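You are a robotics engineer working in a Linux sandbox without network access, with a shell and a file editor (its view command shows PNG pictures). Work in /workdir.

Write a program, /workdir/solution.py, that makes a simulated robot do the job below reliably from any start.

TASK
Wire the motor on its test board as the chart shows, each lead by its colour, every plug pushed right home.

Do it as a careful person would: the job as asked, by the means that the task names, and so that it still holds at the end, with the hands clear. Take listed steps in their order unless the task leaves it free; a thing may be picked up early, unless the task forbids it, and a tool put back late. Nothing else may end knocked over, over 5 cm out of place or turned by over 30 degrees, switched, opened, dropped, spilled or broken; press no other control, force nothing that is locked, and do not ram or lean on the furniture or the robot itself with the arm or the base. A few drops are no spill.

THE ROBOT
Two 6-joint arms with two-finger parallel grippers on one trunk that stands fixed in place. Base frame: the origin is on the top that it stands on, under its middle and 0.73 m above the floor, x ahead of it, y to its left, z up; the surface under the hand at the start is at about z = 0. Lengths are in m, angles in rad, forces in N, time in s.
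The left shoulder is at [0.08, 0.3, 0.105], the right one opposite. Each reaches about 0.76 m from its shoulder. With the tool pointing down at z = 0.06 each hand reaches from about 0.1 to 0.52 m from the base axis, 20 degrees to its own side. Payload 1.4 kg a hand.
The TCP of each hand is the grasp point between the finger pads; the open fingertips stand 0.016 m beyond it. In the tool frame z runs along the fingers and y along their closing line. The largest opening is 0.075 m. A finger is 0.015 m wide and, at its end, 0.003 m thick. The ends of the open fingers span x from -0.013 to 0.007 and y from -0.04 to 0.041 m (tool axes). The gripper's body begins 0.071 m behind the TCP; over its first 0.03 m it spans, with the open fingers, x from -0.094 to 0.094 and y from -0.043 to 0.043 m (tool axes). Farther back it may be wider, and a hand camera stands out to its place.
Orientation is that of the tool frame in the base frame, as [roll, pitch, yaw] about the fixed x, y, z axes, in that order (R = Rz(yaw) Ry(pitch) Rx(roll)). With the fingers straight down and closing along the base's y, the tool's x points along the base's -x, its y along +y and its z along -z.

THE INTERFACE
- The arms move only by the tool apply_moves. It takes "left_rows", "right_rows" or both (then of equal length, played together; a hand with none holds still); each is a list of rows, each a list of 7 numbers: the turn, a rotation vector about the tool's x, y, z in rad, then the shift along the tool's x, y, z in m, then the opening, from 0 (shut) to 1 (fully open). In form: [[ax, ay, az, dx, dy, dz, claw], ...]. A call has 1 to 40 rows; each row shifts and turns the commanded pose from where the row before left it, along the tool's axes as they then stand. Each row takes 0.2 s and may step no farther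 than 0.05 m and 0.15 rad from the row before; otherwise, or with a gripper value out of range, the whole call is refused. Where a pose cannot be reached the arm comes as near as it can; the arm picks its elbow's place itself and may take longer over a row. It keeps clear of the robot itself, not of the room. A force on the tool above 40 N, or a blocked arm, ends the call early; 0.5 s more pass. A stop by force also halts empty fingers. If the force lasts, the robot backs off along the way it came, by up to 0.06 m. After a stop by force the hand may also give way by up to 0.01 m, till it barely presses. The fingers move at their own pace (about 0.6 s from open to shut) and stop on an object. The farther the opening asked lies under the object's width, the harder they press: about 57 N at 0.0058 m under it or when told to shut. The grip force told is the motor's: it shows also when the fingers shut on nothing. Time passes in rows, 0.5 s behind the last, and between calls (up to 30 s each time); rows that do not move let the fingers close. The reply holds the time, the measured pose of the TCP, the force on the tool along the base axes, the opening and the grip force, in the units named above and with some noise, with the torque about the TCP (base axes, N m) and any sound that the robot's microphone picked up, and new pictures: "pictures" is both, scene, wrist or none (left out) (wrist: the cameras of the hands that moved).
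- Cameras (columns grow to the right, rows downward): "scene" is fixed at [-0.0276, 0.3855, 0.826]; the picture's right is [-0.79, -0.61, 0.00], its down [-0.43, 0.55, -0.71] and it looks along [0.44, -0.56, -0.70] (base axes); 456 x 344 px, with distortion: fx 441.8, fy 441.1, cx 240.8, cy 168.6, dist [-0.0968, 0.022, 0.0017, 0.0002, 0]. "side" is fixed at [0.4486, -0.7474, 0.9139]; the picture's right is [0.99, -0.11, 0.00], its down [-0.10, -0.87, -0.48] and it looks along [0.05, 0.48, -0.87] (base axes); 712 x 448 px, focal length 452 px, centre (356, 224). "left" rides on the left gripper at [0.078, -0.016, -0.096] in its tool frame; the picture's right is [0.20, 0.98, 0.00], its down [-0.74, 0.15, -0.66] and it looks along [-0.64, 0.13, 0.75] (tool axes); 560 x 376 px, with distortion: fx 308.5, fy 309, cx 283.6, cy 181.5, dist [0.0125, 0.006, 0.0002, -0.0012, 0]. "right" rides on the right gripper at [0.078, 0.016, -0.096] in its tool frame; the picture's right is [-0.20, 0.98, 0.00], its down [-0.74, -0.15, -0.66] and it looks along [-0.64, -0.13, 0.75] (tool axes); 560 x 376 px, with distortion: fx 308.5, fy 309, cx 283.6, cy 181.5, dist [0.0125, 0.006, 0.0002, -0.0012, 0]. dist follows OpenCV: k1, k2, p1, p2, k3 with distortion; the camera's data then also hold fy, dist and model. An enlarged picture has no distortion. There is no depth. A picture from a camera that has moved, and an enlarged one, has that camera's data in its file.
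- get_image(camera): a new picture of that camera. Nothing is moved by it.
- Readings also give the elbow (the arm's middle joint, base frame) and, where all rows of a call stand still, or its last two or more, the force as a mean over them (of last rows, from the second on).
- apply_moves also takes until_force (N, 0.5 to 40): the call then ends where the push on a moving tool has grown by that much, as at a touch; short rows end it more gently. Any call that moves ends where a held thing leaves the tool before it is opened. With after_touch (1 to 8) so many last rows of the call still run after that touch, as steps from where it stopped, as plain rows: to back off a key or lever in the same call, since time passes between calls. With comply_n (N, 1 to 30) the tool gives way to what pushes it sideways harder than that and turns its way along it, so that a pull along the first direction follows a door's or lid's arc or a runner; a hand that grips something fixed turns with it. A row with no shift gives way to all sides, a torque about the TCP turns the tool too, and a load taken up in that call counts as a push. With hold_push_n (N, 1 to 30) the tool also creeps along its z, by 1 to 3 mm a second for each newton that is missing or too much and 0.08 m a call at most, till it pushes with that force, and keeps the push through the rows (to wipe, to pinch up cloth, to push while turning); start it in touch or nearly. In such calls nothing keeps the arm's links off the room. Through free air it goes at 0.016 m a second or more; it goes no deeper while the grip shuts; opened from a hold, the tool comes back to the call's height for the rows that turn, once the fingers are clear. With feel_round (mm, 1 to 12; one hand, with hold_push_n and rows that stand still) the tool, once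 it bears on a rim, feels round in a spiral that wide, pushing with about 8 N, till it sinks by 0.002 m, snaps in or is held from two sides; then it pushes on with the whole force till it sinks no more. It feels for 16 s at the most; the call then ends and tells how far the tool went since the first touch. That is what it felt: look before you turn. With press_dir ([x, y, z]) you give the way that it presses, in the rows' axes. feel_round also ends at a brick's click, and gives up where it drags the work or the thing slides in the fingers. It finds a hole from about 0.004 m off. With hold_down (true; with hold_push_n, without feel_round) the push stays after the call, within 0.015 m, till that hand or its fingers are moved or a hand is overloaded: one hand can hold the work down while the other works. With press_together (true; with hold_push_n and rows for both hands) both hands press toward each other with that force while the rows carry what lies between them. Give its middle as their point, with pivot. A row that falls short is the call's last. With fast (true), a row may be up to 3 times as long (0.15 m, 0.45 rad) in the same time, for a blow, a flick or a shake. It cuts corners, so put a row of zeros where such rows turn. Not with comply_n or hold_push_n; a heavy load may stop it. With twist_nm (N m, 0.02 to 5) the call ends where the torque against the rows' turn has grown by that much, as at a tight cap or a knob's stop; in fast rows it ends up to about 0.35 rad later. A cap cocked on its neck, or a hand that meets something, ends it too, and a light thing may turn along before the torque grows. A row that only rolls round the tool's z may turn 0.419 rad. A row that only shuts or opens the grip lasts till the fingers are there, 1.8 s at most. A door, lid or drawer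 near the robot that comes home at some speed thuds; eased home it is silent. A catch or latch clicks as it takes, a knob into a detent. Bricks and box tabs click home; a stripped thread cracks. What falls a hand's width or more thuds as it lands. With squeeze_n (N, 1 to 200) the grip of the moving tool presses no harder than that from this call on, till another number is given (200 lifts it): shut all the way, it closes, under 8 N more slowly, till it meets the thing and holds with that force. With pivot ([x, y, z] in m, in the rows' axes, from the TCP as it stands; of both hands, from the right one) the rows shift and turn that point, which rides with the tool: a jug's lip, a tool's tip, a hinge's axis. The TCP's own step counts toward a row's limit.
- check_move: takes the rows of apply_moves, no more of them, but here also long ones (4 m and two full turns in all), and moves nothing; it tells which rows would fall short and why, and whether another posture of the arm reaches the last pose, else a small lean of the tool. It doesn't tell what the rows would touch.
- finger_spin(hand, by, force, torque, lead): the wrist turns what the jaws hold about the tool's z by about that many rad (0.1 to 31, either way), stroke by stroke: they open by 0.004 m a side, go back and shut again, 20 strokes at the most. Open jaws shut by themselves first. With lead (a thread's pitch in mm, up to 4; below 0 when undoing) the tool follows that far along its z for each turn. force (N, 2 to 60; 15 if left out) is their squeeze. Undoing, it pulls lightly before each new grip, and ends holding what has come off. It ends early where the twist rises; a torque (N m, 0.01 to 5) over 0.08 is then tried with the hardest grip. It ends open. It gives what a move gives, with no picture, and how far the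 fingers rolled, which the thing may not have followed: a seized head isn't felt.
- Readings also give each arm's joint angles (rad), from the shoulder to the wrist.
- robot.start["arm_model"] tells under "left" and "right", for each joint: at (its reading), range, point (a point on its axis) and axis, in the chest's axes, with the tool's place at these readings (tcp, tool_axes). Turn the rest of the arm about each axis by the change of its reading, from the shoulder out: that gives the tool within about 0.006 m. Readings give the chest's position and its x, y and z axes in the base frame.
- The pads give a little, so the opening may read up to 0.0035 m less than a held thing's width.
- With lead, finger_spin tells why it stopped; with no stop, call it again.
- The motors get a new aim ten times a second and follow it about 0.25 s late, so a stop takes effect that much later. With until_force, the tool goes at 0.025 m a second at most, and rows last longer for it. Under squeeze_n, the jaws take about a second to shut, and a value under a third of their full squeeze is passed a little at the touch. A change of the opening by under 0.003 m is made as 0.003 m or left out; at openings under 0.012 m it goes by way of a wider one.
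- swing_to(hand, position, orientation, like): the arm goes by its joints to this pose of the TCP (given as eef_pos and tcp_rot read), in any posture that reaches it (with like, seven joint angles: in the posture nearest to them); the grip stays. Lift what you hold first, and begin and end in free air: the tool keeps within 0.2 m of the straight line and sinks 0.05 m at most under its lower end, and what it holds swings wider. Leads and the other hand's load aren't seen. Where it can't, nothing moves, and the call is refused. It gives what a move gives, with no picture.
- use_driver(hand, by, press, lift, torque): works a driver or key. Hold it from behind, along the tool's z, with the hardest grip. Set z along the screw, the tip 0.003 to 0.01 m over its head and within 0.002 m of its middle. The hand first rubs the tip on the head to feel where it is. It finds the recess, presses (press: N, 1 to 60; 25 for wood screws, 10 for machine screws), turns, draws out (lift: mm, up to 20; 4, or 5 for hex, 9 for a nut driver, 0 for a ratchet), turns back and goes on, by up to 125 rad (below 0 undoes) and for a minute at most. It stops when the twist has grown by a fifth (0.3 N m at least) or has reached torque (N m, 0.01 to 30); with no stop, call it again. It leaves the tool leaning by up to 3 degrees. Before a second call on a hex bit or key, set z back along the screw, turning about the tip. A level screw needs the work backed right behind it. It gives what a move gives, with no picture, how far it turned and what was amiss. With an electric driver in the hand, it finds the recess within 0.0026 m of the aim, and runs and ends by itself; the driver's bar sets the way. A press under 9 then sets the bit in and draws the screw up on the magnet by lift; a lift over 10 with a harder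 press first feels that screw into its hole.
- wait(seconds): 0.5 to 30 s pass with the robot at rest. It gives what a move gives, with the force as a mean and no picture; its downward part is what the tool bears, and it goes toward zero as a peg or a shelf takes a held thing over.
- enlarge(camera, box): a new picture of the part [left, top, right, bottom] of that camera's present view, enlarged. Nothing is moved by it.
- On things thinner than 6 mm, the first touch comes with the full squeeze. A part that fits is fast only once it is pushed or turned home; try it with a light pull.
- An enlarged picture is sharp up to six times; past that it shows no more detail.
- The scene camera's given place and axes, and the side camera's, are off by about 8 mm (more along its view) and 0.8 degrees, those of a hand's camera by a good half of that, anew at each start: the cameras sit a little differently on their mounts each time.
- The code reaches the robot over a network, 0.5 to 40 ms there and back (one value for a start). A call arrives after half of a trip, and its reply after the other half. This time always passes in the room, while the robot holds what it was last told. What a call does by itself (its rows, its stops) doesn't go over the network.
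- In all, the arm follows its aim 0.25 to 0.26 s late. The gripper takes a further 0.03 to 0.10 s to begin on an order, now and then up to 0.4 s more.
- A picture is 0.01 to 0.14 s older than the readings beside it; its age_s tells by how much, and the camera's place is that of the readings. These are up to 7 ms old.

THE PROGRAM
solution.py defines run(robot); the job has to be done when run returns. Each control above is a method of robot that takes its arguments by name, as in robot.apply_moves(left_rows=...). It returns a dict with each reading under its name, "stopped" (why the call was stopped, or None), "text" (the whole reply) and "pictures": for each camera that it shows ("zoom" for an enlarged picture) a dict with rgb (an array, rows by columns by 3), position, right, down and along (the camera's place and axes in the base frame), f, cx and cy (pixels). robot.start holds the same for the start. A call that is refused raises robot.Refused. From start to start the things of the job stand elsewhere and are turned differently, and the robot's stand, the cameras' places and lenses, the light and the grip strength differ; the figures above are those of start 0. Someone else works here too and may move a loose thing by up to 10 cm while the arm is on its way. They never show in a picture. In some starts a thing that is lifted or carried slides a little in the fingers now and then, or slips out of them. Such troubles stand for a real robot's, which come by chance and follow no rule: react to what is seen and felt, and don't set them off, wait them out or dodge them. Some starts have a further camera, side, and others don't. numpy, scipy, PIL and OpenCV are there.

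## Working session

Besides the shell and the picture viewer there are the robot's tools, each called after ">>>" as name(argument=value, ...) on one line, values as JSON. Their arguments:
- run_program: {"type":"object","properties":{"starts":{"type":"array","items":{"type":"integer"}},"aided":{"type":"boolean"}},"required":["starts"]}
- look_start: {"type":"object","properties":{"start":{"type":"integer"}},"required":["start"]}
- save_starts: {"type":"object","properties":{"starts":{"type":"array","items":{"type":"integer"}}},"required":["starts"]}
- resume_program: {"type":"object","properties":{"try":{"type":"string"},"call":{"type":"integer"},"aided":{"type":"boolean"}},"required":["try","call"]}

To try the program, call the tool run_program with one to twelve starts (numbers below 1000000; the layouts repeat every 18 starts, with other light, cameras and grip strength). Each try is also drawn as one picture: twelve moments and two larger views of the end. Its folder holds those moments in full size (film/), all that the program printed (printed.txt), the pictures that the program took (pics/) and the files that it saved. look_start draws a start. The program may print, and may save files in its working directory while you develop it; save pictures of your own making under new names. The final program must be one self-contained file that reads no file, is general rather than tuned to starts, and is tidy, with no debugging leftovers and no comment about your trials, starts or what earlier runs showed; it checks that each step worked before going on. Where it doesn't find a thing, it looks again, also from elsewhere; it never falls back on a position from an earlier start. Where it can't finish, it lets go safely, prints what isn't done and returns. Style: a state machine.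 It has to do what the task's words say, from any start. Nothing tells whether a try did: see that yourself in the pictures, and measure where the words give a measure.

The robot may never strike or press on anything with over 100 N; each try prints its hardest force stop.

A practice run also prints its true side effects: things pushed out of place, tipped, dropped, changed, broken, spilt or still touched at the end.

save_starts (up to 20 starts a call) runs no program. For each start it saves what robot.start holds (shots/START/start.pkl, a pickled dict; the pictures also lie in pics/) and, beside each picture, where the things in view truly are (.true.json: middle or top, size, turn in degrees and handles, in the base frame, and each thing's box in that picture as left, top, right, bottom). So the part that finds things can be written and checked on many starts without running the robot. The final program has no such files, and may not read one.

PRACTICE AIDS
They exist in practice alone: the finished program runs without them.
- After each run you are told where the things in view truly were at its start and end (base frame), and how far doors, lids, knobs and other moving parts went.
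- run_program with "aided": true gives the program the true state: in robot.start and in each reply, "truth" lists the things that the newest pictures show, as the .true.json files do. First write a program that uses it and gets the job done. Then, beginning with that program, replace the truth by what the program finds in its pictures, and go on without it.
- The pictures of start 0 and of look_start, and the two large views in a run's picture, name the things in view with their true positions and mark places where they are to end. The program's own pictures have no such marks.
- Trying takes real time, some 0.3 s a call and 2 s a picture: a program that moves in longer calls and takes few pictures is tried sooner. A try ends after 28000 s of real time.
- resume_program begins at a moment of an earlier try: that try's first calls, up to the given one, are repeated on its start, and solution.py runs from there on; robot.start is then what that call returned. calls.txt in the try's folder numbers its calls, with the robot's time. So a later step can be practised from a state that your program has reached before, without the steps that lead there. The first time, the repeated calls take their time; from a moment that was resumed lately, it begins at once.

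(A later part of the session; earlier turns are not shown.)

```bash
cd /workdir && cat s/e_arm.py s/f_calib.py
```

```text
# ----------------------------------------------------------------- the arm
class Trouble(Exception):
    """A step did not work out."""


class Stopped(Trouble):
    """The robot ended a move early."""


BASE_RADIUS, BASE_TOP, BASE_BERTH = .06, .17, .035
FULL_GAP, FINGERTIP = .075, np.array([.0055, .0018, .016])
MASSES = np.array([1.1, .7, .45, .37, .9])
SAG = np.array([0, .0014, .0015, .0047, .015, 0])
FRICTION = np.array([[-.004, -.018, -.014, -.011, -.013, -.011], [.005, .012, .01, .013, .013, .013]])
JERKINESS = np.array([.0012, .004, .003, .0025, .002, .002])
EASY_POSTURE = (-.2, .1, 1.1, 0, 0)
ROCKING = np.array([(0, 0, 0, np.cos(a), np.sin(a), 0) for a in np.arange(12) * np.pi / 3])
SUBSETS = np.array([[k >> j & 1 for j in range(6)] for k in range(1, 64)], bool)


def weight_torques(q):
    T, P, axes = chain(np.zeros(3), q)
    centres = np.array([(P[1] + P[2]) / 2, .3 * P[2] + .7 * P[3], (P[3] + P[4]) / 2, P[4], ap(T, [-.04, 0, -.11])])
    borne = np.triu(np.ones((6, 5)), -1) * MASSES * 9.8
    levers = borne @ centres - borne.sum(1)[:, None] * P
    return axes[:, 1] * levers[:, 0] - axes[:, 0] * levers[:, 1]


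def explore(ends, clear):
    """A way between two sets of joint angles, from two trees of `clear` steps that grow toward each other; or None."""
    def nearest(tree, q):
        return min(tree, key=lambda way: np.linalg.norm(way[-1] - q))

    rng, trees = np.random.default_rng(0), [[[q]] for q in ends]
    low, high = np.maximum(np.minimum(*ends) - .6, [*Q_LOW[:2], ELBOW_STRAIGHT, *Q_LOW[3:]]), np.minimum(np.maximum(*ends) + .6, Q_HIGH)
    for k in range(1200):
        aim = rng.uniform(low + .1, high - .1)
        way = nearest(trees[k % 2], aim)
        q = way[-1] + unit(aim - way[-1]) * min(np.linalg.norm(aim - way[-1]), rng.uniform(.1, .5))
        if clear(way[-1], q):
            trees[k % 2].append([*way, q])
            back = nearest(trees[1 - k % 2], q)
            if clear(q, back[-1]):
                way = [*way, q, *back[::-1]][::1 - 2 * (k % 2)]
                for i in range(len(way)):
                    del way[i + 1:max((j for j in range(i + 2, len(way)) if clear(way[i], way[j])), default=0)]
                return way
    return None


class Arm:
    """One arm. Its q and T are the true ones as far as calibration knows them; `read` and `aim` are the motors'."""

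    def __init__(self, robot, hand):
        self.robot, self.hand = robot, hand
        self.base = np.array([.06, .3 if hand == 'left' else -.3, 0.])
        self.offset, self.sag, self.lag, self.spring = np.zeros(6), SAG, FRICTION.copy(), np.zeros(6)
        self.note(robot.start)
        self.lens = View(robot.start['pictures'][hand])
        self.given_mount = inv(self.read_pose) @ self.lens.T
        self.mount, self.aim, self.gap, self.load = self.given_mount, None, self.span, np.zeros((0, 4))
        self.screen(self.lens, .015, .006)

    def note(self, reply):
        self.reply = reply
        self.read_pose = frame(Rot.from_euler('xyz', reply[self.hand + '_tcp_rot']).as_matrix(), reply[self.hand + '_eef_pos'])
        self.read = solve(self.base, self.read_pose)[0]
        self.span, self.squeeze = reply[self.hand + '_finger_gap'], reply[self.hand + '_gripper_force']

    def error(self, q):
        return self.offset + self.sag * weight_torques(q)

    @property
    def q(self):
        return self.read + self.error(self.read + self.offset)

    @property
    def T(self):
        return self.pose(self.q)

    def pose(self, q):
        return chain(self.base, q)[0]

    def reach(self, T, margin=.04):
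        """Joint angles for a tool pose, or None."""
        q = solve(self.base, T)[0]
        motors = q - self.error(q) if q[2] > ELBOW_STRAIGHT else q + 9
        return q if min((motors - Q_LOW).min(), (Q_HIGH - motors).min()) > margin else None

    def lean(self, T, point=np.zeros(3)):
        """Joint angles that bring a point of the tool where T has it, leaning outward as little as need be."""
        at = ap(T, point)
        for tilt in rad(np.arange(0, 110, 3)):
            R = rotv(heading(bearing(at - self.base) - np.pi / 2) * tilt) @ T[:3, :3]
            q = self.reach(frame(R, at - R @ point))
            if q is not None and abs(wrap(q[0] - bearing(at - self.base))) < 1.2:
                return q
        return None

    @property
    def eye(self):
        return ap(self.T, self.mount[:3, 3])

    def lowest(self):
        """The height of the lowest corner of the fingertips."""
        return ap(self.T, [(x, side * (self.span / 2 + FINGERTIP[1]), FINGERTIP[2]) for x in (-.008, .004) for side in (-1, 1)])[:, 2].min()

    def sees(self, at):
        return self.lens.holds(self.lens.project(ap(inv(self.mount), at)), -20)

    def look(self, at=None, width=.09):
        """A picture of the hand's camera, enlarged round the point `at` of the tool if one is given."""
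        if at is None:
            view = View(self.robot.get_image(camera=self.hand)['pictures'][self.hand])
        else:
            if not self.sees(at):
                raise Trouble('what is to be looked at is out of sight')
            P = ap(inv(self.mount), at)
            half = self.lens.size / self.lens.size[0] * self.lens.f[0] * width / P[2] / 2
            half *= min(1, (self.lens.size / half).min() / 2)
            middle = np.clip(self.lens.project(P), half, self.lens.size - half)
            view = View(self.robot.enlarge(camera=self.hand, box=np.r_[middle - half, middle + half].astype(int).tolist())['pictures']['zoom'])
        view.T = self.T @ self.mount
        self.screen(view, self.span)
        return view

    def screen(self, view, gap, margin=0.):
        """Blank the hand in a picture of its own camera."""
        balls = np.r_[fingers(gap), PALM[:6]] + [0, 0, 0, margin]
        balls[:, :3] = ap(inv(self.mount), balls[:, :3])
        view.hide([balls[:-6:2], balls[1:-6:2], balls[-6:]])

    # ---- motion
    def anchor(self):
        """Make the commanded pose the one that the arm has now or, where that is refused, one a little way toward an easy posture."""
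        self.aim, self.spring = self.read.copy(), np.zeros(6)
        for aim in self.read + np.outer([0, .03, .08, .2], np.r_[self.read[0], EASY_POSTURE] - self.read):
            T = self.pose(aim)
            with suppress(self.robot.Refused):
                self.note(self.robot.swing_to(hand=self.hand, position=T[:3, 3].tolist(), orientation=Rot.from_matrix(T[:3, :3]).as_euler('xyz').tolist()))
                self.aim = aim
                return
            P('  ANCHOR refused')  #D

    def send(self, aims, pace=1., rest=2, **options):
        """Command the motors through these joint angles."""
        if self.aim is None:
            self.anchor()
        rows, claw = [], float(np.clip(self.gap / FULL_GAP, 0, 1))
        for aim in np.clip(np.reshape(aims, (-1, 6)), Q_LOW + .002, Q_HIGH - .002):
            count = 1
            while True:
                poses = [self.pose(q) for q in np.linspace(self.aim, aim, count + 1)]
                steps = np.array([[*logr(d[:3, :3]), *d[:3, 3], claw] for d in (inv(a) @ b for a, b in zip(poses, poses[1:]))])
                excess = max(np.linalg.norm(steps[:, :3], axis=1).max() / .12, np.linalg.norm(steps[:, 3:6], axis=1).max() / .035) / pace
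                if excess <= 1:
                    break
                count = max(count + 1, int(count * excess))
            rows, self.aim = rows + steps.tolist(), aim
        rows += [[0.] * 6 + [claw]] * rest
        heard, astray = '', False
        for i in range(0, len(rows), 40):
            call = {self.hand + '_rows': rows[i:i + 40]}
            try:
                astray |= len(aims) > 0 and 'fall short' in self.robot.check_move(**call)['text']
                if astray: P('  why', self.robot.check_move(**call)['text'][:200])  #D
                self.note(self.robot.apply_moves(**call, **options))
            except self.robot.Refused as why:
                self.aim = None
                raise Trouble(f'a move was refused: {why}')
            heard += self.reply['text']
            if self.reply['stopped']:
                self.aim = None
                raise Stopped(f'a move was stopped: {self.reply["stopped"]}')
        if astray:
            P('  ASTRAY', self.robot.calls)  #D
            self.aim = None
        return heard

    def bend(self, q, point, force):
        """How far the motors' aim must lie ahead for a point of the tool to push with a force."""
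        T, places, axes = chain(self.base, q)
        return np.cross(axes, ap(T, point) - places) @ force / STIFFNESS

    def follow(self, way, push=None, point=np.zeros(3), **options):
        """Go through joint angles, with each motor's aim ahead by as much as its friction holds it back.

        `push` gives for each of them a force that the arm's springs are to put on `point` of the tool."""
        if self.aim is None:
            self.anchor()
        start = at = self.read
        aims, lead, sense = [], self.aim - at - self.spring, np.zeros(6)
        lead = np.clip(lead, self.lag[0] - .015, self.lag[1] + .015)
        for q, force in zip(way, np.broadcast_to(np.zeros(3) if push is None else push, (len(way), 3))):
            step = q - self.error(q) - at
            sense = np.where(np.abs(step) > .001, np.sign(step), sense)
            ahead = np.where(sense > 0, self.lag[1], np.where(sense < 0, self.lag[0], lead))
            ahead = np.where((np.abs(step) < .015) & (sense * lead > sense * ahead), lead, ahead)
            aims += [at + ahead + self.spring] * bool(np.abs(ahead - lead).max() > .01)
            self.spring = self.bend(q, point, force)
            at, lead = at + step, ahead
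            aims.append(at + lead + self.spring)
        heard = self.send(aims, **options)
        if push is None and self.aim is not None:
            behind = self.aim - self.read
            if (behind < FRICTION[0] - .02).any() or (behind > FRICTION[1] + .02).any():
                self.aim = None
            else:
                behind = np.clip(behind, FRICTION - .012, FRICTION + .012)
                self.lag += .3 * (behind - self.lag) * [sense < 0, sense > 0] * (np.abs(self.read - start) > .01)
        return heard

    def push(self, point, force, rock=0.):
        """Put a force on a point of the tool that meets something firm, while the wrist rocks by an angle.

        A move that ends with the aim far ahead of the tool counts as blocked, so such a force is eased again at the end."""
        if self.aim is None:
            self.anchor()
        spring = self.bend(self.q, point, force)
        change, lead = spring - self.spring, np.clip(self.aim - self.read - self.spring, *self.lag)
        ahead = spring + self.sag * STIFFNESS * change + np.select([change < -.002, change > .002], self.lag, lead)
        kept = min((.045 if force[2] > 0 else .11) / np.linalg.norm((self.pose(self.read + ahead) - self.pose(self.read))[:3, 3]), 1)
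        turns = rock * ROCKING if rock else np.zeros((6 if kept < 1 else 0, 6))
        self.spring = kept * spring
        return self.send(self.read + np.r_[ahead + turns, [kept * ahead]], pace=.5)

    def miss(self, T, point, lever):
        now = self.T
        return np.r_[ap(T, point) - ap(now, point), lever * logr(T[:3, :3] @ now[:3, :3].T)]

    def settle(self, T, point, within=.001, lever=.04, upright=1., tries=8):
        """Bring a point of the tool where T has it, by those joints that can be trusted with the step."""
        weights = np.array([1, 1, upright, 1, 1, 1])
        for _ in range(tries):
            miss = weights * self.miss(T, point, lever)
            if np.linalg.norm(miss) < within:
                break
            if np.linalg.norm(miss) > .05:
                raise Trouble('the hand is far from where it should be')
            now, places, axes = chain(self.base, self.q)
            J = weights[:, None] * np.r_[np.cross(axes, ap(now, point) - places).T, lever * axes.T]
            steps = np.linalg.pinv(J * SUBSETS[:, None], 1e-3) @ miss
            risk = ((steps @ J.T - miss) ** 2).sum(1) + SUBSETS @ (JERKINESS ** 2 * (J ** 2).sum(0))
            self.follow([self.q + steps[risk.argmin()]], rest=1)
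        return np.linalg.norm(weights * self.miss(T, point, lever))

    def line(self, T, point=np.zeros(3), step=.015):
        """Joint angles along the straight way of a point of the tool to the pose T, as far as it is in reach."""
        now = self.T
        a, b, turn = ap(now, point), ap(T, point), logr(T[:3, :3] @ now[:3, :3].T)
        way = [self.q]
        for t in np.linspace(0, 1, 2 + int(np.linalg.norm(b - a) / step + np.linalg.norm(turn) / .2))[1:]:
            R = rotv(t * turn) @ now[:3, :3]
            q = self.lean(frame(R, a + t * (b - a) - R @ point), point)
            if q is not None and np.abs(q - way[-1]).max() < .5:
                way.append(q)
        return way[1:]

    def grip(self, gap, force=200):
        self.gap = gap
        self.send([], rest=5, squeeze_n=force)

    # ---- keeping clear
    def balls(self, q, gap, laden=True):
        """Balls that stand for fingers, load, hand and links, and how many of them ride with the tool."""
        T, P, axes = chain(self.base, q)
        tool = np.r_[fingers(gap), self.load[:None if laden else 0], PALM, [(.087, self.mount[1, 3], -.106, .018)]]
        elbow = P[2] + rotv(axes[2] * (q[1] + q[2])) @ UP * FORE[1]
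        links = np.r_[[P[4] + .07 * axes[4], P[4], P[3]], np.linspace(P[3], elbow, 5)[1:], np.linspace(P[2], P[1], 4)[:2]]
        return np.r_[np.c_[ap(T, tool[:, :3]), tool[:, 3]], np.c_[links, np.full(len(links), .042)]], len(tool)

    def own_room(self, balls):
        """The least clearance of some balls from the arm's own base."""
        P = balls[:, :3] - self.base
        return (np.hypot(np.maximum(np.hypot(P[:, 0], P[:, 1]) - BASE_RADIUS, 0), np.maximum(P[:, 2] - BASE_TOP, 0)) - balls[:, 3]).min()

    def hand_room(self, q, gap):
        """The hand's clearance from the arm's own base, which the robot itself keeps it farther from than it must."""
        balls, count = self.balls(q, gap, False)
        return self.own_room(balls[:count])

    def room(self, q, solids, gap=None, floor=0., laden=True):
        """The least clearance of the arm from the solids, the table and its own base. Fingertips may come down to `floor`."""
        balls, count = self.balls(q, max(self.gap, self.span) if gap is None else gap, laden)
        above = balls[:, 2] - np.where(np.arange(len(balls)) < 8, floor, 0)
        return min((np.minimum(distances(solids, balls[:, :3]), above) - balls[:, 3]).min(), self.own_room(balls[:count]))

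    def route(self, goal, solids, margin=.015, floor=.01, leash=None):
        """A short way to the joint angles `goal` that keeps clear of the solids and within the `leash` (a place and a length)."""
        ends = [self.q, goal]
        least = [self.room(q, solids, floor=floor) - .003 for q in ends]
        spots = [self.pose(q)[:3, 3] for q in ends]
        slack = leash and max(leash[1], *np.linalg.norm(spots - leash[0], axis=1) + .015)

        def clear(a, b, widening):
            for t in np.random.default_rng(0).permutation(np.linspace(0, 1, 3 + int(np.abs(b - a).max() / .035))):
                q = a + t * (b - a)
                at = self.pose(q)[:3, 3]
                need = min(margin, *(room + widening * np.linalg.norm(at - spot) for room, spot in zip(least, spots)))
                if self.room(q, solids, floor=floor) < need or leash and np.linalg.norm(at - leash[0]) > slack:
                    return False
            return True

        def length(way):
            marks = np.array([ap(self.pose(q), [(0, 0, 0), (.08, 0, -.1), (-.04, 0, -.2)]) for q in way])
            return np.linalg.norm(np.diff(marks, axis=0), axis=2).sum()

        def exits(q, widening):
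            T = self.pose(q)
            home = unit((self.base - T[:3, 3]) * [1, 1, 0])
            stops = [self.lean(shifted(T, d * way)) for d in (.03, .07, .12, .18) for way in (UP, -T[:3, 2], UP + home)]
            stops += [self.lean(shifted(T, .1 * way + .05 * UP)) for way in (np.cross(UP, home), np.cross(home, UP), -home)]
            return [[]] + [[stop] for stop in stops if stop is not None and clear(q, stop, widening)]

        for widening in (.15, .02):
            if clear(*ends, widening):
                return [goal]
            first, last = (exits(q, widening) for q in ends)
            folded = [[(ends[0][0] + goal[0]) / 2, -.4, .35, 1.1, 0, (ends[0][5] + goal[5]) / 2]]
            for way in sorted((np.array([ends[0], *a, *middle, *b, goal]) for a in first for b in last for middle in ([], folded)), key=length):
                if all(clear(a, b, widening) for a, b in zip(way, way[1:])):
                    return list(way[1:])
        for widening in (.05, 0, -.05):
            way = explore(ends, partial(clear, widening=widening))
            if way:
                return way[1:]
        raise Trouble('no clear way')


# ------------------------------------------------------------- calibration
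def find_fingertips(views, mount, gap):
    """Pixels of the two fingertips: they stay dark in all views while the background changes. None if unclear."""
    bright = cv2.GaussianBlur(np.percentile([view.whole.max(-1) for view in views], 85, axis=0), (0, 0), .7)
    tips = []
    for side in (-1, 1):
        ends = (FINGERTIP + [(0, gap / 2, 0), (-.005, gap / 2 + .004, -.03)]) * [1, side, 1]
        (u, v), (_, low) = views[0].project(ap(inv(mount), ends)).astype(int)
        corner = np.maximum([u - 35, v - 28], 0)
        patch = bright[corner[1]:low + 6, corner[0]:u + 35]
        dark, light = np.percentile(patch[-12:], 15), np.median(patch[:6])
        labels = ndi.label(patch < min((dark + light) / 2, 1.5 * dark + 15))[0]
        if light < 1.5 * dark or not labels[-1].any():
            return None
        rows, columns = np.nonzero(labels == np.bincount(labels[-1][labels[-1] > 0]).argmax())
        if rows.min() < 2:
            return None
        tips.append(corner + [columns[rows <= rows.min() + 2].mean(), rows.min() - .5])
    return np.array(tips)


def calibrate(arm, sights, B, firmness):
    """Fit the joints' offsets, the links' sag, the camera's seat and the board's pose to the sights of the board."""
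    views = [view for _, view, _, _ in sights]
    tips = find_fingertips(views, arm.given_mount, FULL_GAP) if len(sights) > 4 else None
    spread = np.r_[.02, .01, .013, .045, .035, .045, .0003, .0005, .0005, .002, .005, .001, [.004] * 3, [.009] * 3, firmness, firmness, 3 * firmness]
    jitter = np.diag(np.array([.0006] * 3 + [.002] * 3) ** 2)
    whiten = [np.linalg.inv(np.linalg.cholesky(4 * covariance + jitter)) for _, _, _, covariance in sights]

    def misses(x):
        arm.offset, arm.sag, arm.mount = x[:6], SAG + x[6:12], arm.given_mount @ twist(x[12:18])
        out = []
        for (read, _, CB, _), W in zip(sights, whiten):
            D = inv(arm.pose(read + arm.error(read + arm.offset)) @ arm.mount) @ B @ flat(*x[18:]) @ inv(CB)
            out.append(W @ np.r_[D[:3, 3], logr(D[:3, :3])])
        if tips is not None:
            ends = (FINGERTIP + [0, FULL_GAP / 2, 0]) * [(1, -1, 1), (1, 1, 1)]
            out.append((views[0].project(ap(inv(arm.mount), ends)) - tips).ravel() / .8)
        out = np.concatenate(out)
        return np.r_[out / (1 + (out / 4) ** 2) ** .25, x / spread]

    x = least_squares(misses, np.zeros(21), x_scale=spread, ftol=1e-4).x
    return B @ flat(*x[18:]), np.sqrt(np.mean(misses(x)[:6 * len(sights)] ** 2)), tips is not None


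# --------------------------------------------------------------- the chart
COLOURS = ('brown', 'blue', 'green', 'red', 'white')
DOTS = np.c_[1.231 * HOLES[:, 0], .207 + 1.05 * HOLES[:, 1], np.zeros(len(HOLES))]


def chart_marks():
    """Points of the chart's face by what is printed there: dots, the legend's patches and bare paper."""
    ring = np.array([heading(a) for a in rad([-135, -45])])
    patches = [(u + du, .055, 0) for u in (-.16, -.08, 0, .08) for du in (-.033, .033)]
    paper = [(u, v, 0) for u in (-.203, .206) for v in (.02, .09, .15, .22)] + [(u, .077, 0) for u in np.arange(-.18, .19, .06)]
    return DOTS, np.array(patches), np.r_[paper, (DOTS[:, None] + .016 * ring).reshape(-1, 3)]


def search_chart(views, B):
    """The pose of the chart, which stands behind the board, and how well it matches."""
    maps = []
    for view in views:
        rgb = cv2.GaussianBlur(view.rgb, (0, 0), .8)
        level = np.nanpercentile(rgb.min(-1), 95)
        vivid = np.ptp(np.log(rgb + 8), axis=-1)
        paper = ramp(rgb.min(-1) / level, .45, .7) * ramp(vivid, .35, .2)
        near_paper = cv2.blur(np.nan_to_num(paper), (25, 25)) > .25
        maps.append([ramp(rgb.max(-1) / level, .6, .35) * near_paper, ramp(vivid, .35, .6) * near_paper, paper])
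    best = np.array([0, .17, 0])
    for steps, counts in (((.008, .008, .04), (16, 10, 8)), ((.002, .002, .008), (5, 5, 5))):
        guesses = best + (np.indices(2 * np.array(counts) + 1).reshape(3, -1).T - counts) * steps
        cos, sin = np.cos(guesses[:, 2:]), np.sin(guesses[:, 2:])
        score = 0
        for k, marks in enumerate(chart_marks()):
            x, y, z = ap(CHART_FACE, marks).T
            P = ap(B, np.stack([guesses[:, :1] + cos * x - sin * y, guesses[:, 1:2] + sin * x + cos * y, 0 * cos + z], -1))
            values = np.array([view.sample(view.pixels(P), m[k].astype(np.float32)) for view, m in zip(views, maps)])
            score = score + (np.nansum(values, 0) / (np.isfinite(values).sum(0) + .1)).mean(1) / 3
        best = guesses[score.argmax()]
    return score.max(), B @ flat(*best)


def read_chart(views, C):
    """For each colour the two sockets that its line joins on the chart; None if that is not plain to see."""
    around = np.array([(r * heading(a) + s * heading(a + np.pi / 2)) for a in np.arange(4) * np.pi / 2
                       for s in np.linspace(-.005, .005, 9) for r in (.012, .015, .018)])
    P = ap(C @ CHART_FACE, DOTS[:, None] + around)
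    evidence = np.zeros((len(DOTS), 4))
    for view in views:
        rgb = view.sample(view.pixels(P))
        lines = [likeness(rgb, colour).reshape(len(DOTS), -1, 3).mean(2).max(1) for colour in COLOURS[:4]]
        evidence = np.maximum(evidence, np.transpose(lines))
    wiring, left = {}, list(SOCKETS)
    for k, colour in enumerate(COLOURS[:4]):
        order = np.argsort(-evidence[:, k])
        wiring[colour] = [list(SOCKETS)[i] for i in order[:2]]
        if evidence[order[1], k] < evidence[order[2], k] + .25 or not set(wiring[colour]) <= set(left):
            return None
        left = [name for name in left if name not in wiring[colour]]
    return {**wiring, 'white': left}
```

```bash
cd /workdir && cat s/g_plugs.py s/h_plans.py
```

```text
# --------------------------------------------------------------- the plugs
# The plug's side, from the pin's tip to the cable: how far back, and the radius there.
PROFILE = np.array([(0, 1), (2.5, 1.9), (16.8, 1.9), (16.8, 5.5), (17.3, 6), (44.7, 6), (46.8, 4.5), (46.8, 3.8), (54.8, 2.6)]) / 1000
PIN_RADIUS, PIN_LENGTH, BODY_RADIUS, MIDDLE = .002, .0168, .006, .0315


def spots(along, across, outline=0):
    return np.array([(a, b, 0, outline) for a in along for b in across]) / 1000


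# What a plug looks like: which of the colour maps is meant, marks as plug_points takes them, and a weight.
OWN, FILLED, GOLD = range(3)
LOOSE_PATTERN = [(FILLED, spots([20, 24, 28, 32, 36, 40, 43], [-4, 0, 4]), 1.), (OWN, spots([50, 53, 57, 61], [0]), .4), (GOLD, spots([3, 6, 9], [0]), .4)]
FLANKS = [[(OWN, spots([21, 28, 35, 42], [8.5 * side]), -.3), (OWN, spots([12, 14], [4.5 * side], 4.5), -.3),
           (OWN, spots([51, 55], [5.5 * side], -3), -.2)] for side in (-1, 1)]
PAST_A_TWIN = [[(OWN, spots([21, 28, 35, 42], [22 * side]), -.6), (OWN, spots([0, 62], [6.5 * side]), -.4)] for side in (-1, 1)]
HELD_PATTERN = [(OWN, spots([20, 23, 26, 32], [-4.5, 0, 4.5]), 1.), (GOLD, spots([-3, -6], [0]), -.7), (GOLD, spots([2, 5, 8], [0]), .3),
                (OWN, spots([17.5], [-3, 3], 4), .4), (OWN, spots([15], [-4, 4], 4.5), -.5), (OWN, spots([20, 23, 26], [-7.5, 7.5]), -.5)]


class Plug:
    """A plug by its pin's tip and its direction toward that tip."""

    def __init__(self, tip, axis, score=0.):
        self.tip, self.axis, self.score = np.asarray(tip, float), unit(axis), score

    def at(self, back):
        return self.tip - np.multiply.outer(back, self.axis)

    def moved(self, T):
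        return Plug(ap(T, self.tip), self.axis @ T[:3, :3].T, self.score)


def plug_points(tip, axis, marks):
    """Points of plugs seen from the origin. A mark is: back from the tip, across the view, toward the camera, toward the tip's outline."""
    across = unit(np.cross(axis, tip))[..., None, :]
    tip, axis = tip[..., None, :], axis[..., None, :]
    middle = tip - marks[:, :1] * axis
    away = np.sign((middle * axis).sum(-1, keepdims=True))
    return middle + marks[:, 1:2] * across + (marks[:, 2:3] + away * marks[:, 3:]) * np.cross(axis, across)


def plug_edges(profile=PROFILE):
    """Marks on the plug's outline and ridges, each with a second one a little way along its edge."""
    tip, nose, root, front, shoulder, taper, rear, cone, end = profile
    pairs = []
    for a, b, count in ((nose, root, 5), (shoulder, taper, 14), (cone, end, 4)):
        pairs += [[(*(a + (t + dt) * (b - a)) * [1, side], 0, 0) for dt in (0, .02)] for t in np.linspace(.12, .85, count) for side in (-1, 1)]
    for (s, r), angles in ((front, (22, 35, 45, 55, 62, 118, 125, 135, 145, 158)), (tip, (60, 75, 90, 105, 120))):
        pairs += [[(s, r * np.cos(a), 0, r * np.sin(a)) for a in rad([b, b + 3])] for b in angles]
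    for (s, r), angles in ((taper, range(45, 136, 15)), (rear, range(45, 136, 15)), (end, (65, 90, 115))):
        pairs += [[(s, r * np.cos(a), r * np.sin(a), 0) for a in rad([b, b + 3])] for b in angles]
    return np.swapaxes(pairs, 0, 1)


def colour_maps(rgb, colour, blur):
    """Where a picture has a plug's own colour, the same with the glint along its body filled in, and where it is gold."""
    own, gold = (cv2.GaussianBlur(likeness(rgb, name), (0, 0), blur) for name in (colour, 'gold'))
    return [own, own if colour == 'white' else cv2.morphologyEx(own, cv2.MORPH_CLOSE, cv2.getStructuringElement(cv2.MORPH_ELLIPSE, (7, 7))), gold]


def match_plugs(view, maps, guesses, pattern):
    """How well the colours of a picture bear out each of many plugs, given in the camera's axes."""
    tips, axes = np.reshape(guesses.tip, (-1, 3)), np.reshape(guesses.axis, (-1, 3))
    return sum(weight * np.nan_to_num(view.sample(view.project(plug_points(tips, axes, marks)), maps[which])).mean(1)
               for which, marks, weight in pattern)


def match_loose(view, maps, guesses):
    """The same for loose plugs. These are free on both flanks, or touch the lead's other plug with one."""
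    own, left, right, past_left, past_right = (match_plugs(view, maps, guesses, pattern) for pattern in (LOOSE_PATTERN, *FLANKS, *PAST_A_TWIN))
    return own + np.maximum(left + right, np.maximum(2 * left + past_right, 2 * right + past_left) - .2)


def find_loose(view, colour, supports, screens):
    """Plugs of a colour that seem to lie level on the table or the `supports` and not behind the `screens`; the best first."""
    maps, eye = colour_maps(view.rgb, colour, .7), view.T[:3, 3]
    depths = np.array([cv2.distanceTransform((maps[which] > .5).astype(np.uint8), cv2.DIST_L2, 5) for which in (OWN, FILLED)])
    ridges = depths * ((depths >= 2.5) & (depths > ndi.maximum_filter(depths, (1, 5, 5)) - .7))
    depth = np.where(ridges[0] > 0, *ridges)
    rows, columns = np.nonzero(depth)
    if not len(rows):
        return []
    rays = view.rays(np.c_[columns, rows])
    girth = depth[rows, columns] / view.f[0] * eye[2] / np.maximum(-rays[:, 2], 1e-3) * (rays @ view.T[:3, 2]) ** 1.5 / BODY_RADIUS
    kept = np.flatnonzero((girth > .55) & (girth < 2.5) & (rays[:, 2] < -.2))
    kept = kept[::1 + len(kept) // 500]
    hits = cast(eye, rays[kept], np.r_[supports, screens])
    plain = (distances(screens, hits) > .002) & (np.linalg.norm(hits - eye, axis=1) < .7)
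    middles, kept = (hits + rays[kept] * BODY_RADIUS / rays[kept, 2:])[plain], kept[plain]
    seams = middles[girth[kept] > 1.4][::2]
    middles = np.concatenate([middles, *(seams + BODY_RADIUS * heading(a) for a in np.arange(6) * np.pi / 3)])
    if not len(middles):
        return []

    def match(middles, yaws):
        middles, yaws = np.repeat(middles, len(yaws), 0), np.tile(yaws, len(middles))
        axes = np.c_[np.cos(yaws), np.sin(yaws), 0 * yaws]
        guesses = Plug(middles + MIDDLE * axes, axes)
        guesses.score = match_loose(view, maps, guesses.moved(inv(view.T)))
        return guesses

    rough, plugs = match(middles[::1 + len(middles) // 900], rad(np.arange(0, 360, 10))), []
    free = rough.score > .7
    while free.any() and len(plugs) < 5:
        i = np.argmax(rough.score * free)
        middle = rough.at(MIDDLE)[i]
        near = grid(-.006, .0061, -.002, .0021, .001, 0).reshape(-1, 3) @ rotv(UP * bearing(rough.axis[i])).T
        fine = match(middle + near, bearing(rough.axis[i]) + rad(np.arange(-8, 9, 2)))
        best = fine.score > fine.score.max() - .02
        plug = Plug(fine.tip[best].mean(0), fine.axis[best].mean(0), fine.score.max())
        if middle[0] > 0 and distances(supports, middle[None])[0] > .02:
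            pin = match_plugs(view, maps, plug.moved(inv(view.T)), LOOSE_PATTERN[-1:])[0]
            plug.score += .22 * (ramp(pin, .08, .2) if colour == 'white' else 1)
        plugs.append(plug)
        free &= np.linalg.norm(np.cross(rough.at(MIDDLE) - middle, rough.axis[i]), axis=1) + \
            np.maximum(np.abs((rough.at(MIDDLE) - middle) @ rough.axis[i]) - .025, 0) > .008
    return sorted(plugs, key=lambda plug: -plug.score)


def trace_plug(view, images, plug, marks, reach):
    """Near each mark the edge that the images share: its pixel, its normal and how distinct it is."""
    uv, beside = (view.project(plug_points(plug.tip, plug.axis, m)) for m in marks)
    normal = unit(beside - uv) @ [[0, 1], [-1, 0]]
    offsets = np.arange(-reach - 2, reach + 2, .5)
    slopes = [np.nan_to_num(np.linalg.norm(np.gradient(view.sample(uv[:, None] + normal[:, None] * offsets[:, None], image), axis=1), axis=2))
              for image in images]
    slope = np.sum(slopes, 0)
    shared = np.sqrt(np.minimum(slopes, .3)).mean(0) * (1 - .4 * (offsets / reach) ** 2) * (slope == ndi.maximum_filter1d(slope, 5, axis=1))
    near = shared[:, 3:-3].argmax(1)[:, None] + np.arange(7)
    mass = np.take_along_axis(slope, near, 1) ** 3 + 1e-12
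    return uv + normal * ((mass * offsets[near]).sum(1) / mass.sum(1))[:, None], normal, ramp(shared.max(1), .15, .35)


def slide_plug(view, images, plug, marks):
    """The plug moved along its axis to where the images show the most of its edges."""
    tips = plug.at(np.arange(-.006, .006, .0002))
    uv, beside = (view.project(plug_points(tips, plug.axis + 0 * tips, m)) for m in marks)
    step = 1.5 * unit(beside - uv) @ [[0, 1], [-1, 0]]
    slopes = [np.linalg.norm(view.sample(uv + step, image) - view.sample(uv - step, image), axis=2) for image in images]
    return Plug(tips[np.sqrt(np.minimum(np.nan_to_num(slopes), 1.5)).mean((0, 2)).argmax()], plug.axis)


def fit_plug(view, images, plug, marks, penalty, worth=None):
    """Fit a plug, in the camera's axes, to the edges of the images. Its score is the share of the marks that agree."""
    for k, reach in enumerate(view.f[0] / np.linalg.norm(plug.tip) * np.array([.003, .002, .0013, .0008, .0005])):
        if k == 1:
            plug = slide_plug(view, images, plug, marks)
        found, normal, weight = trace_plug(view, images, plug, marks, reach)

        def misses(x):
            guess = Plug(plug.tip + x[:3], plug.axis + x[3:])
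            off = ((view.project(plug_points(guess.tip, guess.axis, marks[0])) - found) * normal).sum(1) / (.13 * reach)
            return np.r_[weight * np.sign(off) * np.sqrt(np.log1p(off ** 2)), penalty(guess), x[3:] @ plug.axis / .01]

        fit = least_squares(misses, np.zeros(6), x_scale=[.001] * 3 + [.02] * 3, method='lm', ftol=1e-3)
        plug = Plug(plug.tip + fit.x[:3], plug.axis + fit.x[3:])
    off = ((view.project(plug_points(plug.tip, plug.axis, marks[0])) - found) * normal).sum(1)
    plug.score = np.average(weight / (1 + (off / .6) ** 2), weights=worth) - .01 * np.sum(np.square(penalty(plug)))
    return plug


def edge_image(view):
    return np.sqrt(cv2.GaussianBlur(view.whole, (0, 0), .7) + 4)


def fit_loose(view, colour, rough):
    """A loose plug's full pose from its outline in an enlarged picture; None if outline and colours do not bear it out."""
    def penalty(plug):
        plug = plug.moved(view.T)
        off = np.array([(plug.at(MIDDLE) - rough.at(MIDDLE))[2] / .003, plug.axis[2] / .06])
        return np.r_[1.5 * np.sign(off) * np.sqrt(np.log1p(off ** 2)), np.cross(plug.axis, rough.axis)[2] / .2]

    image, middle, fits = np.sqrt(cv2.GaussianBlur(view.rgb, (0, 0), .7) + 4), rough.at(MIDDLE), []
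    ray, maps = unit(middle - view.T[:3, 3]), colour_maps(view.rgb, colour, 2)
    for pitch, nearer in ((0, 0), (0, .012), (.3, .006), (-.3, .006)):
        axis = unit(rough.axis + pitch * UP)
        plug = fit_plug(view, [image], Plug(middle - nearer * ray + MIDDLE * axis, axis).moved(inv(view.T)), plug_edges(), penalty)
        if plug.score > .42 and match_loose(view, maps, plug)[0] > 1.15:
            fits.append(plug.moved(view.T))
    return max((plug for plug in fits if np.linalg.norm(plug.at(MIDDLE) - middle) < .025), key=lambda plug: plug.score, default=None)


def fit_standing(view, colour, home):
    """How far a plug stands out of its socket, where it would be `home`, and how well the picture bears that out."""
    home, marks = home.moved(inv(view.T)), plug_edges()
    image = np.sqrt(cv2.GaussianBlur(view.rgb, (0, 0), .7) + 4)

    def penalty(plug):
        return np.r_[np.cross(plug.tip - home.tip, home.axis) / .0003, np.cross(plug.axis, home.axis) / .008]

    plug = max((fit_plug(view, [image], Plug(home.at(out), home.axis), marks[:, marks[0, :, 0] > PIN_LENGTH - 1e-4], penalty)
                for out in (0, .004, .01)), key=lambda plug: plug.score)
    tint = match_plugs(view, colour_maps(view.rgb, colour, 2), plug, LOOSE_PATTERN[:1])[0]
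    return (home.tip - plug.tip) @ home.axis, plug.score * ramp(tint, .2, .5)


GRIP_POINT = np.array([-.003, 0, .01])


def grip_angle(plug):
    """How far a held plug is turned from the fingers' line toward the camera."""
    return np.arctan2(plug.axis[0], plug.axis[2])


def find_held(views, mount, colour, expected, turns):
    """The plug between the fingers, in the tool's axes, from views of one and the same part of the camera's picture.

    It is looked for as `expected`, and turned from that by each of the `turns`."""
    view, images = views[0], [edge_image(view) for view in views]
    maps = np.mean([colour_maps(view.whole, colour, 2) for view in views], 0)
    ahead, y, off = np.reshape(np.meshgrid(np.arange(.024, .05, .001), np.linspace(-.002, .002, 7), np.linspace(-.004, .004, 3)), (3, -1, 1))

    def penalty(plug):
        plug = plug.moved(mount)
        return [plug.at(.035)[1] / .0015, plug.axis[1] / .025, (np.cross(plug.tip - GRIP_POINT, plug.axis)[1] - .002) / .004,
                (grip_angle(plug) - grip_angle(expected)) / rad(20)]

    starts = [expected.moved(inv(mount))]
    for angle in grip_angle(expected) + np.array(turns):
        axis = np.array([np.sin(angle), 0, np.cos(angle)])
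        guesses = Plug(GRIP_POINT + ahead * axis + y * [0, 1, 0] + off * np.cross([0, 1, 0], axis), axis + 0 * y).moved(inv(mount))
        starts.append(Plug(guesses.tip[match_plugs(view, maps, guesses, HELD_PATTERN).argmax()], guesses.axis[0]))
    fits, marks = [], plug_edges()
    back, across, _, outline = marks[0].T
    worth = np.select([back < .001, outline > 0, back < .035], [3, 2, 1], .2)
    fingertips = view.project(ap(inv(mount), (FINGERTIP + [0, .005, 0]) * [(1, -1, 1), (1, 1, 1)]))
    for plug in starts:
        uv = view.project(plug_points(plug.tip, plug.axis, marks[0]))
        free = (np.abs(across) < .0058) | (uv[:, 1] < np.interp(uv[:, 0], *fingertips.T) - 3)
        behind_body = .9 * BODY_RADIUS / np.tan(np.arccos(unit(plug.tip) @ plug.axis))
        free &= (back < max(PIN_LENGTH - behind_body, .001)) | (back >= PIN_LENGTH - 1e-4)
        plug = fit_plug(view, images, plug, marks[:, free], penalty, worth[free])
        plug.score = .7 * plug.score + .3 * match_plugs(view, maps, plug, HELD_PATTERN)[0]
        fits.append(plug.moved(mount))
    DBG[:] = fits  #D
    return max(fits, key=lambda plug: plug.score)
DBG = []  #D


# ------------------------------------------------------------------- plans
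GRIP_BACK, DEEP_GRIP, LEAD_REACH = .038, .033, .3
OPEN_TO_LOOK, OPEN_TO_PASS = .045, .028
WORK_ANGLE, STEEPEST_GRIP, UPRIGHT_ANGLE, WALL_HEIGHT = rad(29), rad(50), rad(12), .028
INWARD = 1.55
CAMERA_STALK = np.array([(.087, 0, -.106), (.06, 0, -.11)])


def held_plug(angle, ahead=GRIP_BACK):
    axis = np.array([np.sin(angle), 0, np.cos(angle)])
    return Plug(GRIP_POINT + ahead * axis, axis)


def plug_balls(plug):
    return np.c_[plug.at(np.array([.003, .023, .033, .043])), [.003, .007, .007, .007]]


def plug_solid(plug):
    middle = plug.at(MIDDLE)
    return solid(flat(*middle[:2], bearing(plug.axis)), (-.02, .028, 0, 0), middle[2] + .004, rounding=.005)


def camera_pose(arm, target, side, tilt, distance):
    """The tool's pose that has `target` in the picture a little above the fingertips."""
    R = attitude(side, tilt)
    return frame(R, target - R @ (distance * unit([-.4, 0, .92]) + arm.mount[:3, 3]))


class Sight:
    """Spots that are to be seen, best from a `distance` and with the view at an `angle` to a `normal`, past some `screens`."""

    def __init__(self, spots, screens, distance, angle=0., normal=UP):
        self.spots, self.screens, self.distance, self.angle, self.normal = spots, np.array(screens), distance, angle, normal
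        self.weights = np.ones(len(spots))

    def quality(self, arm, T, screened=True):
        """How well the hand's camera sees each spot when the tool has the pose T."""
        camera = T @ arm.mount
        uv, lines = arm.lens.project(ap(inv(camera), self.spots)), camera[:3, 3] - self.spots
        plain = arm.lens.holds(uv, 30) & ~np.isnan(arm.lens.sample(uv[None])[0, :, 0])
        if screened:
            along = self.spots + np.multiply.outer(np.linspace(.06, .8, 15), lines)
            plain &= distances(self.screens, along.reshape(-1, 3)).reshape(15, -1).min(0) > 0
        far, askew = np.linalg.norm(lines, axis=1) / self.distance - 1, np.arccos(np.clip(unit(lines) @ self.normal, -1, 1)) - self.angle
        return plain * np.exp(-(far / .6) ** 2 - (askew / .9) ** 2)

    def vantage(self, arm, solids, used):
        """Joint angles for the look that shows the most, away from the eyes already `used`; None if there are none."""
        def worth(q, screened=True):
            T = arm.pose(q)
            apart = min([np.linalg.norm(ap(T, arm.mount[:3, 3]) - eye) for eye in used] + [.12])
            return self.weights @ self.quality(arm, T, screened) * (.04 + apart) / (12 + np.linalg.norm(q - arm.q))

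        rng, options = np.random.default_rng(len(used)), []
        for spot in rng.choice(self.spots, 1500, p=self.weights / self.weights.sum()):
            target = spot + rng.normal(0, .12 * self.distance, 3)
            T = camera_pose(arm, target, bearing(arm.base - target) + rng.uniform(-2, 2), rng.uniform(-.7, .9), self.distance * rng.uniform(.7, 1.5))
            options.append(arm.reach(T, .08) if T[2, 3] > .09 else None)
        options = (q for q in options if q is not None and q[0] * np.sign(arm.base[1]) > -INWARD)
        options = sorted(options, key=partial(worth, screened=False), reverse=True)
        return max(islice((q for q in options if arm.room(q, solids, OPEN_TO_LOOK) > .025), 20), key=worth, default=None)


class Grasp:
    """A way to take a lying plug: its pin toward the camera (+1) or away (-1), and the tool's skew, roll and tilt."""

    def __init__(self, way, skew, roll, tilt):
        self.way, self.skew, self.roll, self.tilt = way, rad(skew), rad(roll), rad(tilt)
        self.square = abs(roll) <= 15 and abs(skew) <= 12 and abs(tilt) <= 35
        self.cost = np.interp(abs(roll), [0, 20, 35], [0, 30, 130]) + .7 * abs(tilt + 5) + 1.2 * abs(skew)
        self.cost += 35 * (way < 0) + 15 * (tilt > 15) + 70 * (not self.square)
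        self.gap = OPEN_TO_PASS + (.012 + .013 * abs(np.sin(self.skew))) / np.cos(self.skew) - .012

    def pose(self, plug):
        along = bearing(plug.axis) + self.skew
        R = rotv(heading(along) * self.roll) @ attitude(along + np.pi * (self.way < 0), self.tilt)
        return frame(R, plug.at(GRIP_BACK) - R @ GRIP_POINT)


GRASPS = sorted((Grasp(way, skew, roll, tilt) for way in (1, -1) for skew in range(-48, 49, 12) for roll in range(-35, 36, 5)
                 for tilt in range(-35, 46, 5)), key=lambda grasp: grasp.cost)


def plan_grasp(arm, plug, solids, failed=(), chosen=None):
    """The best way for this arm to take a lying plug, and its cost; or None.

    Tool poses like those that have `failed` cost more, and the way already `chosen` less."""
    plug = Plug(plug.tip + max(BODY_RADIUS - plug.at(GRIP_BACK)[2], 0) * UP, plug.axis)
    least, enough = (-.003, 0) if plug.at(GRIP_BACK)[2] > .02 else (.002, .009)
    best = (None, np.inf)
    for grasp in [chosen, *GRASPS] if chosen else GRASPS:
        if grasp.cost >= best[1]:
            break
        T = grasp.pose(plug)
        q = arm.reach(T, .05)
        if q is not None and arm.reach(shifted(T, -.03 * T[:3, 2])) is not None:
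            room = arm.room(q, solids, grasp.gap, -.02)
            alike = sum(np.linalg.norm(D[:3, 3]) < .02 and np.linalg.norm(logr(D[:3, :3])) < rad(20) for D in (inv(T) @ F for F in failed))
            if room > least:
                cost = grasp.cost + 12000 * max(enough - room, 0) + 3000 * max(BASE_BERTH - arm.hand_room(q, grasp.gap), 0)
                cost += 60 * alike - 25 * (grasp is chosen)
                best = min(best, (grasp, cost), key=lambda option: option[1])
    return best


class Rearing:
    """Turning a held plug about its tip, which rests at `spot` on a wall that lies ahead along `toward`.

    The plug's lean from the vertical goes from `lean` to UPRIGHT_ANGLE, the tool's tilt from `tilt` to `last_tilt`."""

    def __init__(self, spot, toward, held, angle, steepest):
        self.spot, self.toward, self.last_tilt = spot, toward, angle - UPRIGHT_ANGLE
        self.length = (held.tip - GRIP_POINT) @ held.axis - PIN_RADIUS
        self.lean = min(grip_angle(held) - self.last_tilt, steepest)
        self.tilt = grip_angle(held) - self.lean

    def pose(self, lean, tilt):
        """The hand rises a little faster than the arc, so that the tip slides up the wall and does not jam."""
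        R, rise = attitude(bearing(self.toward), tilt), .006 * (self.lean - lean)
        return frame(R, self.spot + rise * UP + self.length * (UP * np.cos(lean) - self.toward * np.sin(lean)) - R @ GRIP_POINT)

    def poses(self):
        return [self.pose(lean, self.tilt) for lean in (self.lean, min(self.lean, rad(35)))] + [self.pose(UPRIGHT_ANGLE, self.last_tilt)]


def hook_risk(T, cables):
    """How near the hand's camera comes to the cables, whose loops would catch on its stalk; 0 if it stays well away."""
    return max(1 - distances(cables, ap(T, CAMERA_STALK)).min() / .07, 0) ** 2


def plan_rearing(arm, held, angle, B, solids, cables, anchor):
    """The best place on a block's outer wall for rearing the held plug to a grip `angle`, in reach of the lead's `anchor`; or None."""
    sites = [(x, y, turn) for x, turn, block in ((BLOCKS[0][0], 0, BLOCKS[0]), (BLOCKS[2][1], np.pi, BLOCKS[2]))
             for y in np.arange(block[2] + .016, block[3] - .015, .011)]
    sites += [(x, block[2], np.pi / 2) for block in BLOCKS for x in np.arange(block[0] + .016, block[1] - .015, .012)]
    options, here = [], arm.T[:3, 3]
    for x, y, turn in sites:
        spot = ap(B, [x, y, WALL_HEIGHT] - PIN_RADIUS * heading(turn))
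        if anchor is not None and np.linalg.norm(spot - anchor) > LEAD_REACH - .05:
            continue
        zones = cables if anchor is None else np.r_[cables, [post(np.eye(4), anchor + .06 * unit(spot - anchor), .008, .16)]]
        for skew, steepest in product(rad([0, -13, 13, -26, 26]), rad([66, 72])):
            rearing = Rearing(spot, B[:3, :3] @ heading(turn + skew), held, angle, steepest)
            poses = rearing.poses()
            cost = .25 * np.linalg.norm(spot - here) + .6 * skew ** 2 + .3 * steepest + max(hook_risk(T, zones) for T in poses)
            cost += 1.5 * max(ap(inv(B) @ poses[-1], CAMERA_STALK[0])[1], -.085) + 3 * max(.24 - np.linalg.norm((poses[0][:3, 3] - arm.base)[:2]), 0)
            options.append((cost, rearing))
    best = (np.inf, None)
    for cost, rearing in sorted(options, key=lambda option: option[0]):
        if cost > best[0]:
            break
        way = [arm.reach(T, .06) for T in rearing.poses()]
        if all(q is not None for q in way):
            room = min(arm.room(q, solids, laden=False) for q in way)
            if room > .001:
                best = min(best, (cost + 8 * max(.008 - room, 0), rearing), key=lambda option: option[0])
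    return best[1]


def plugging_pose(held, hole, up, side):
    """The tool's pose that has the held plug along `up` with its tip at `hole`, and the camera toward the bearing `side`."""
    R = attitude(side, grip_angle(held))
    R = rotv(np.cross(R @ held.axis, -up)) @ R
    return frame(R, hole - R @ held.tip)


def plan_plugging(arm, held, hole, solids, cables, jammed):
    """The cost of putting the held plug into a socket, endless if it is held too much askew for that, and the camera's bearing.

    Bearings like those at which the plug has `jammed` cost more."""
    best = (np.inf, None)
    for turn in rad(np.arange(-100, 101, 10)):
        side = bearing(arm.base - hole) + turn
        poses = [plugging_pose(held, hole + height * UP, UP, side) for height in (.03, -PIN_LENGTH)]
        way = [arm.reach(T, margin) for T, margin in zip(poses, (.04, .07))]
        if all(q is not None for q in way):
            bend = arm.bend(way[1], held.tip, -28 * UP)
            room = min(arm.room(way[1], solids, OPEN_TO_PASS, laden=False), arm.hand_room(way[1] + .8 * bend, 0))
            cost = .7 * abs(turn) + 100 * max(.015 - room, 0) + 2 * np.linalg.norm(bend[3:]) + 4 * hook_risk(poses[1], cables)
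            cost += sum(.5 * np.exp(-(wrap(side - old) / .3) ** 2) for old in jammed)
            if room > .001 and cost < best[0] and (Q_LOW < way[1] + bend).all() and (way[1] + bend < Q_HIGH).all():
                best = (cost, side)
    return best
```

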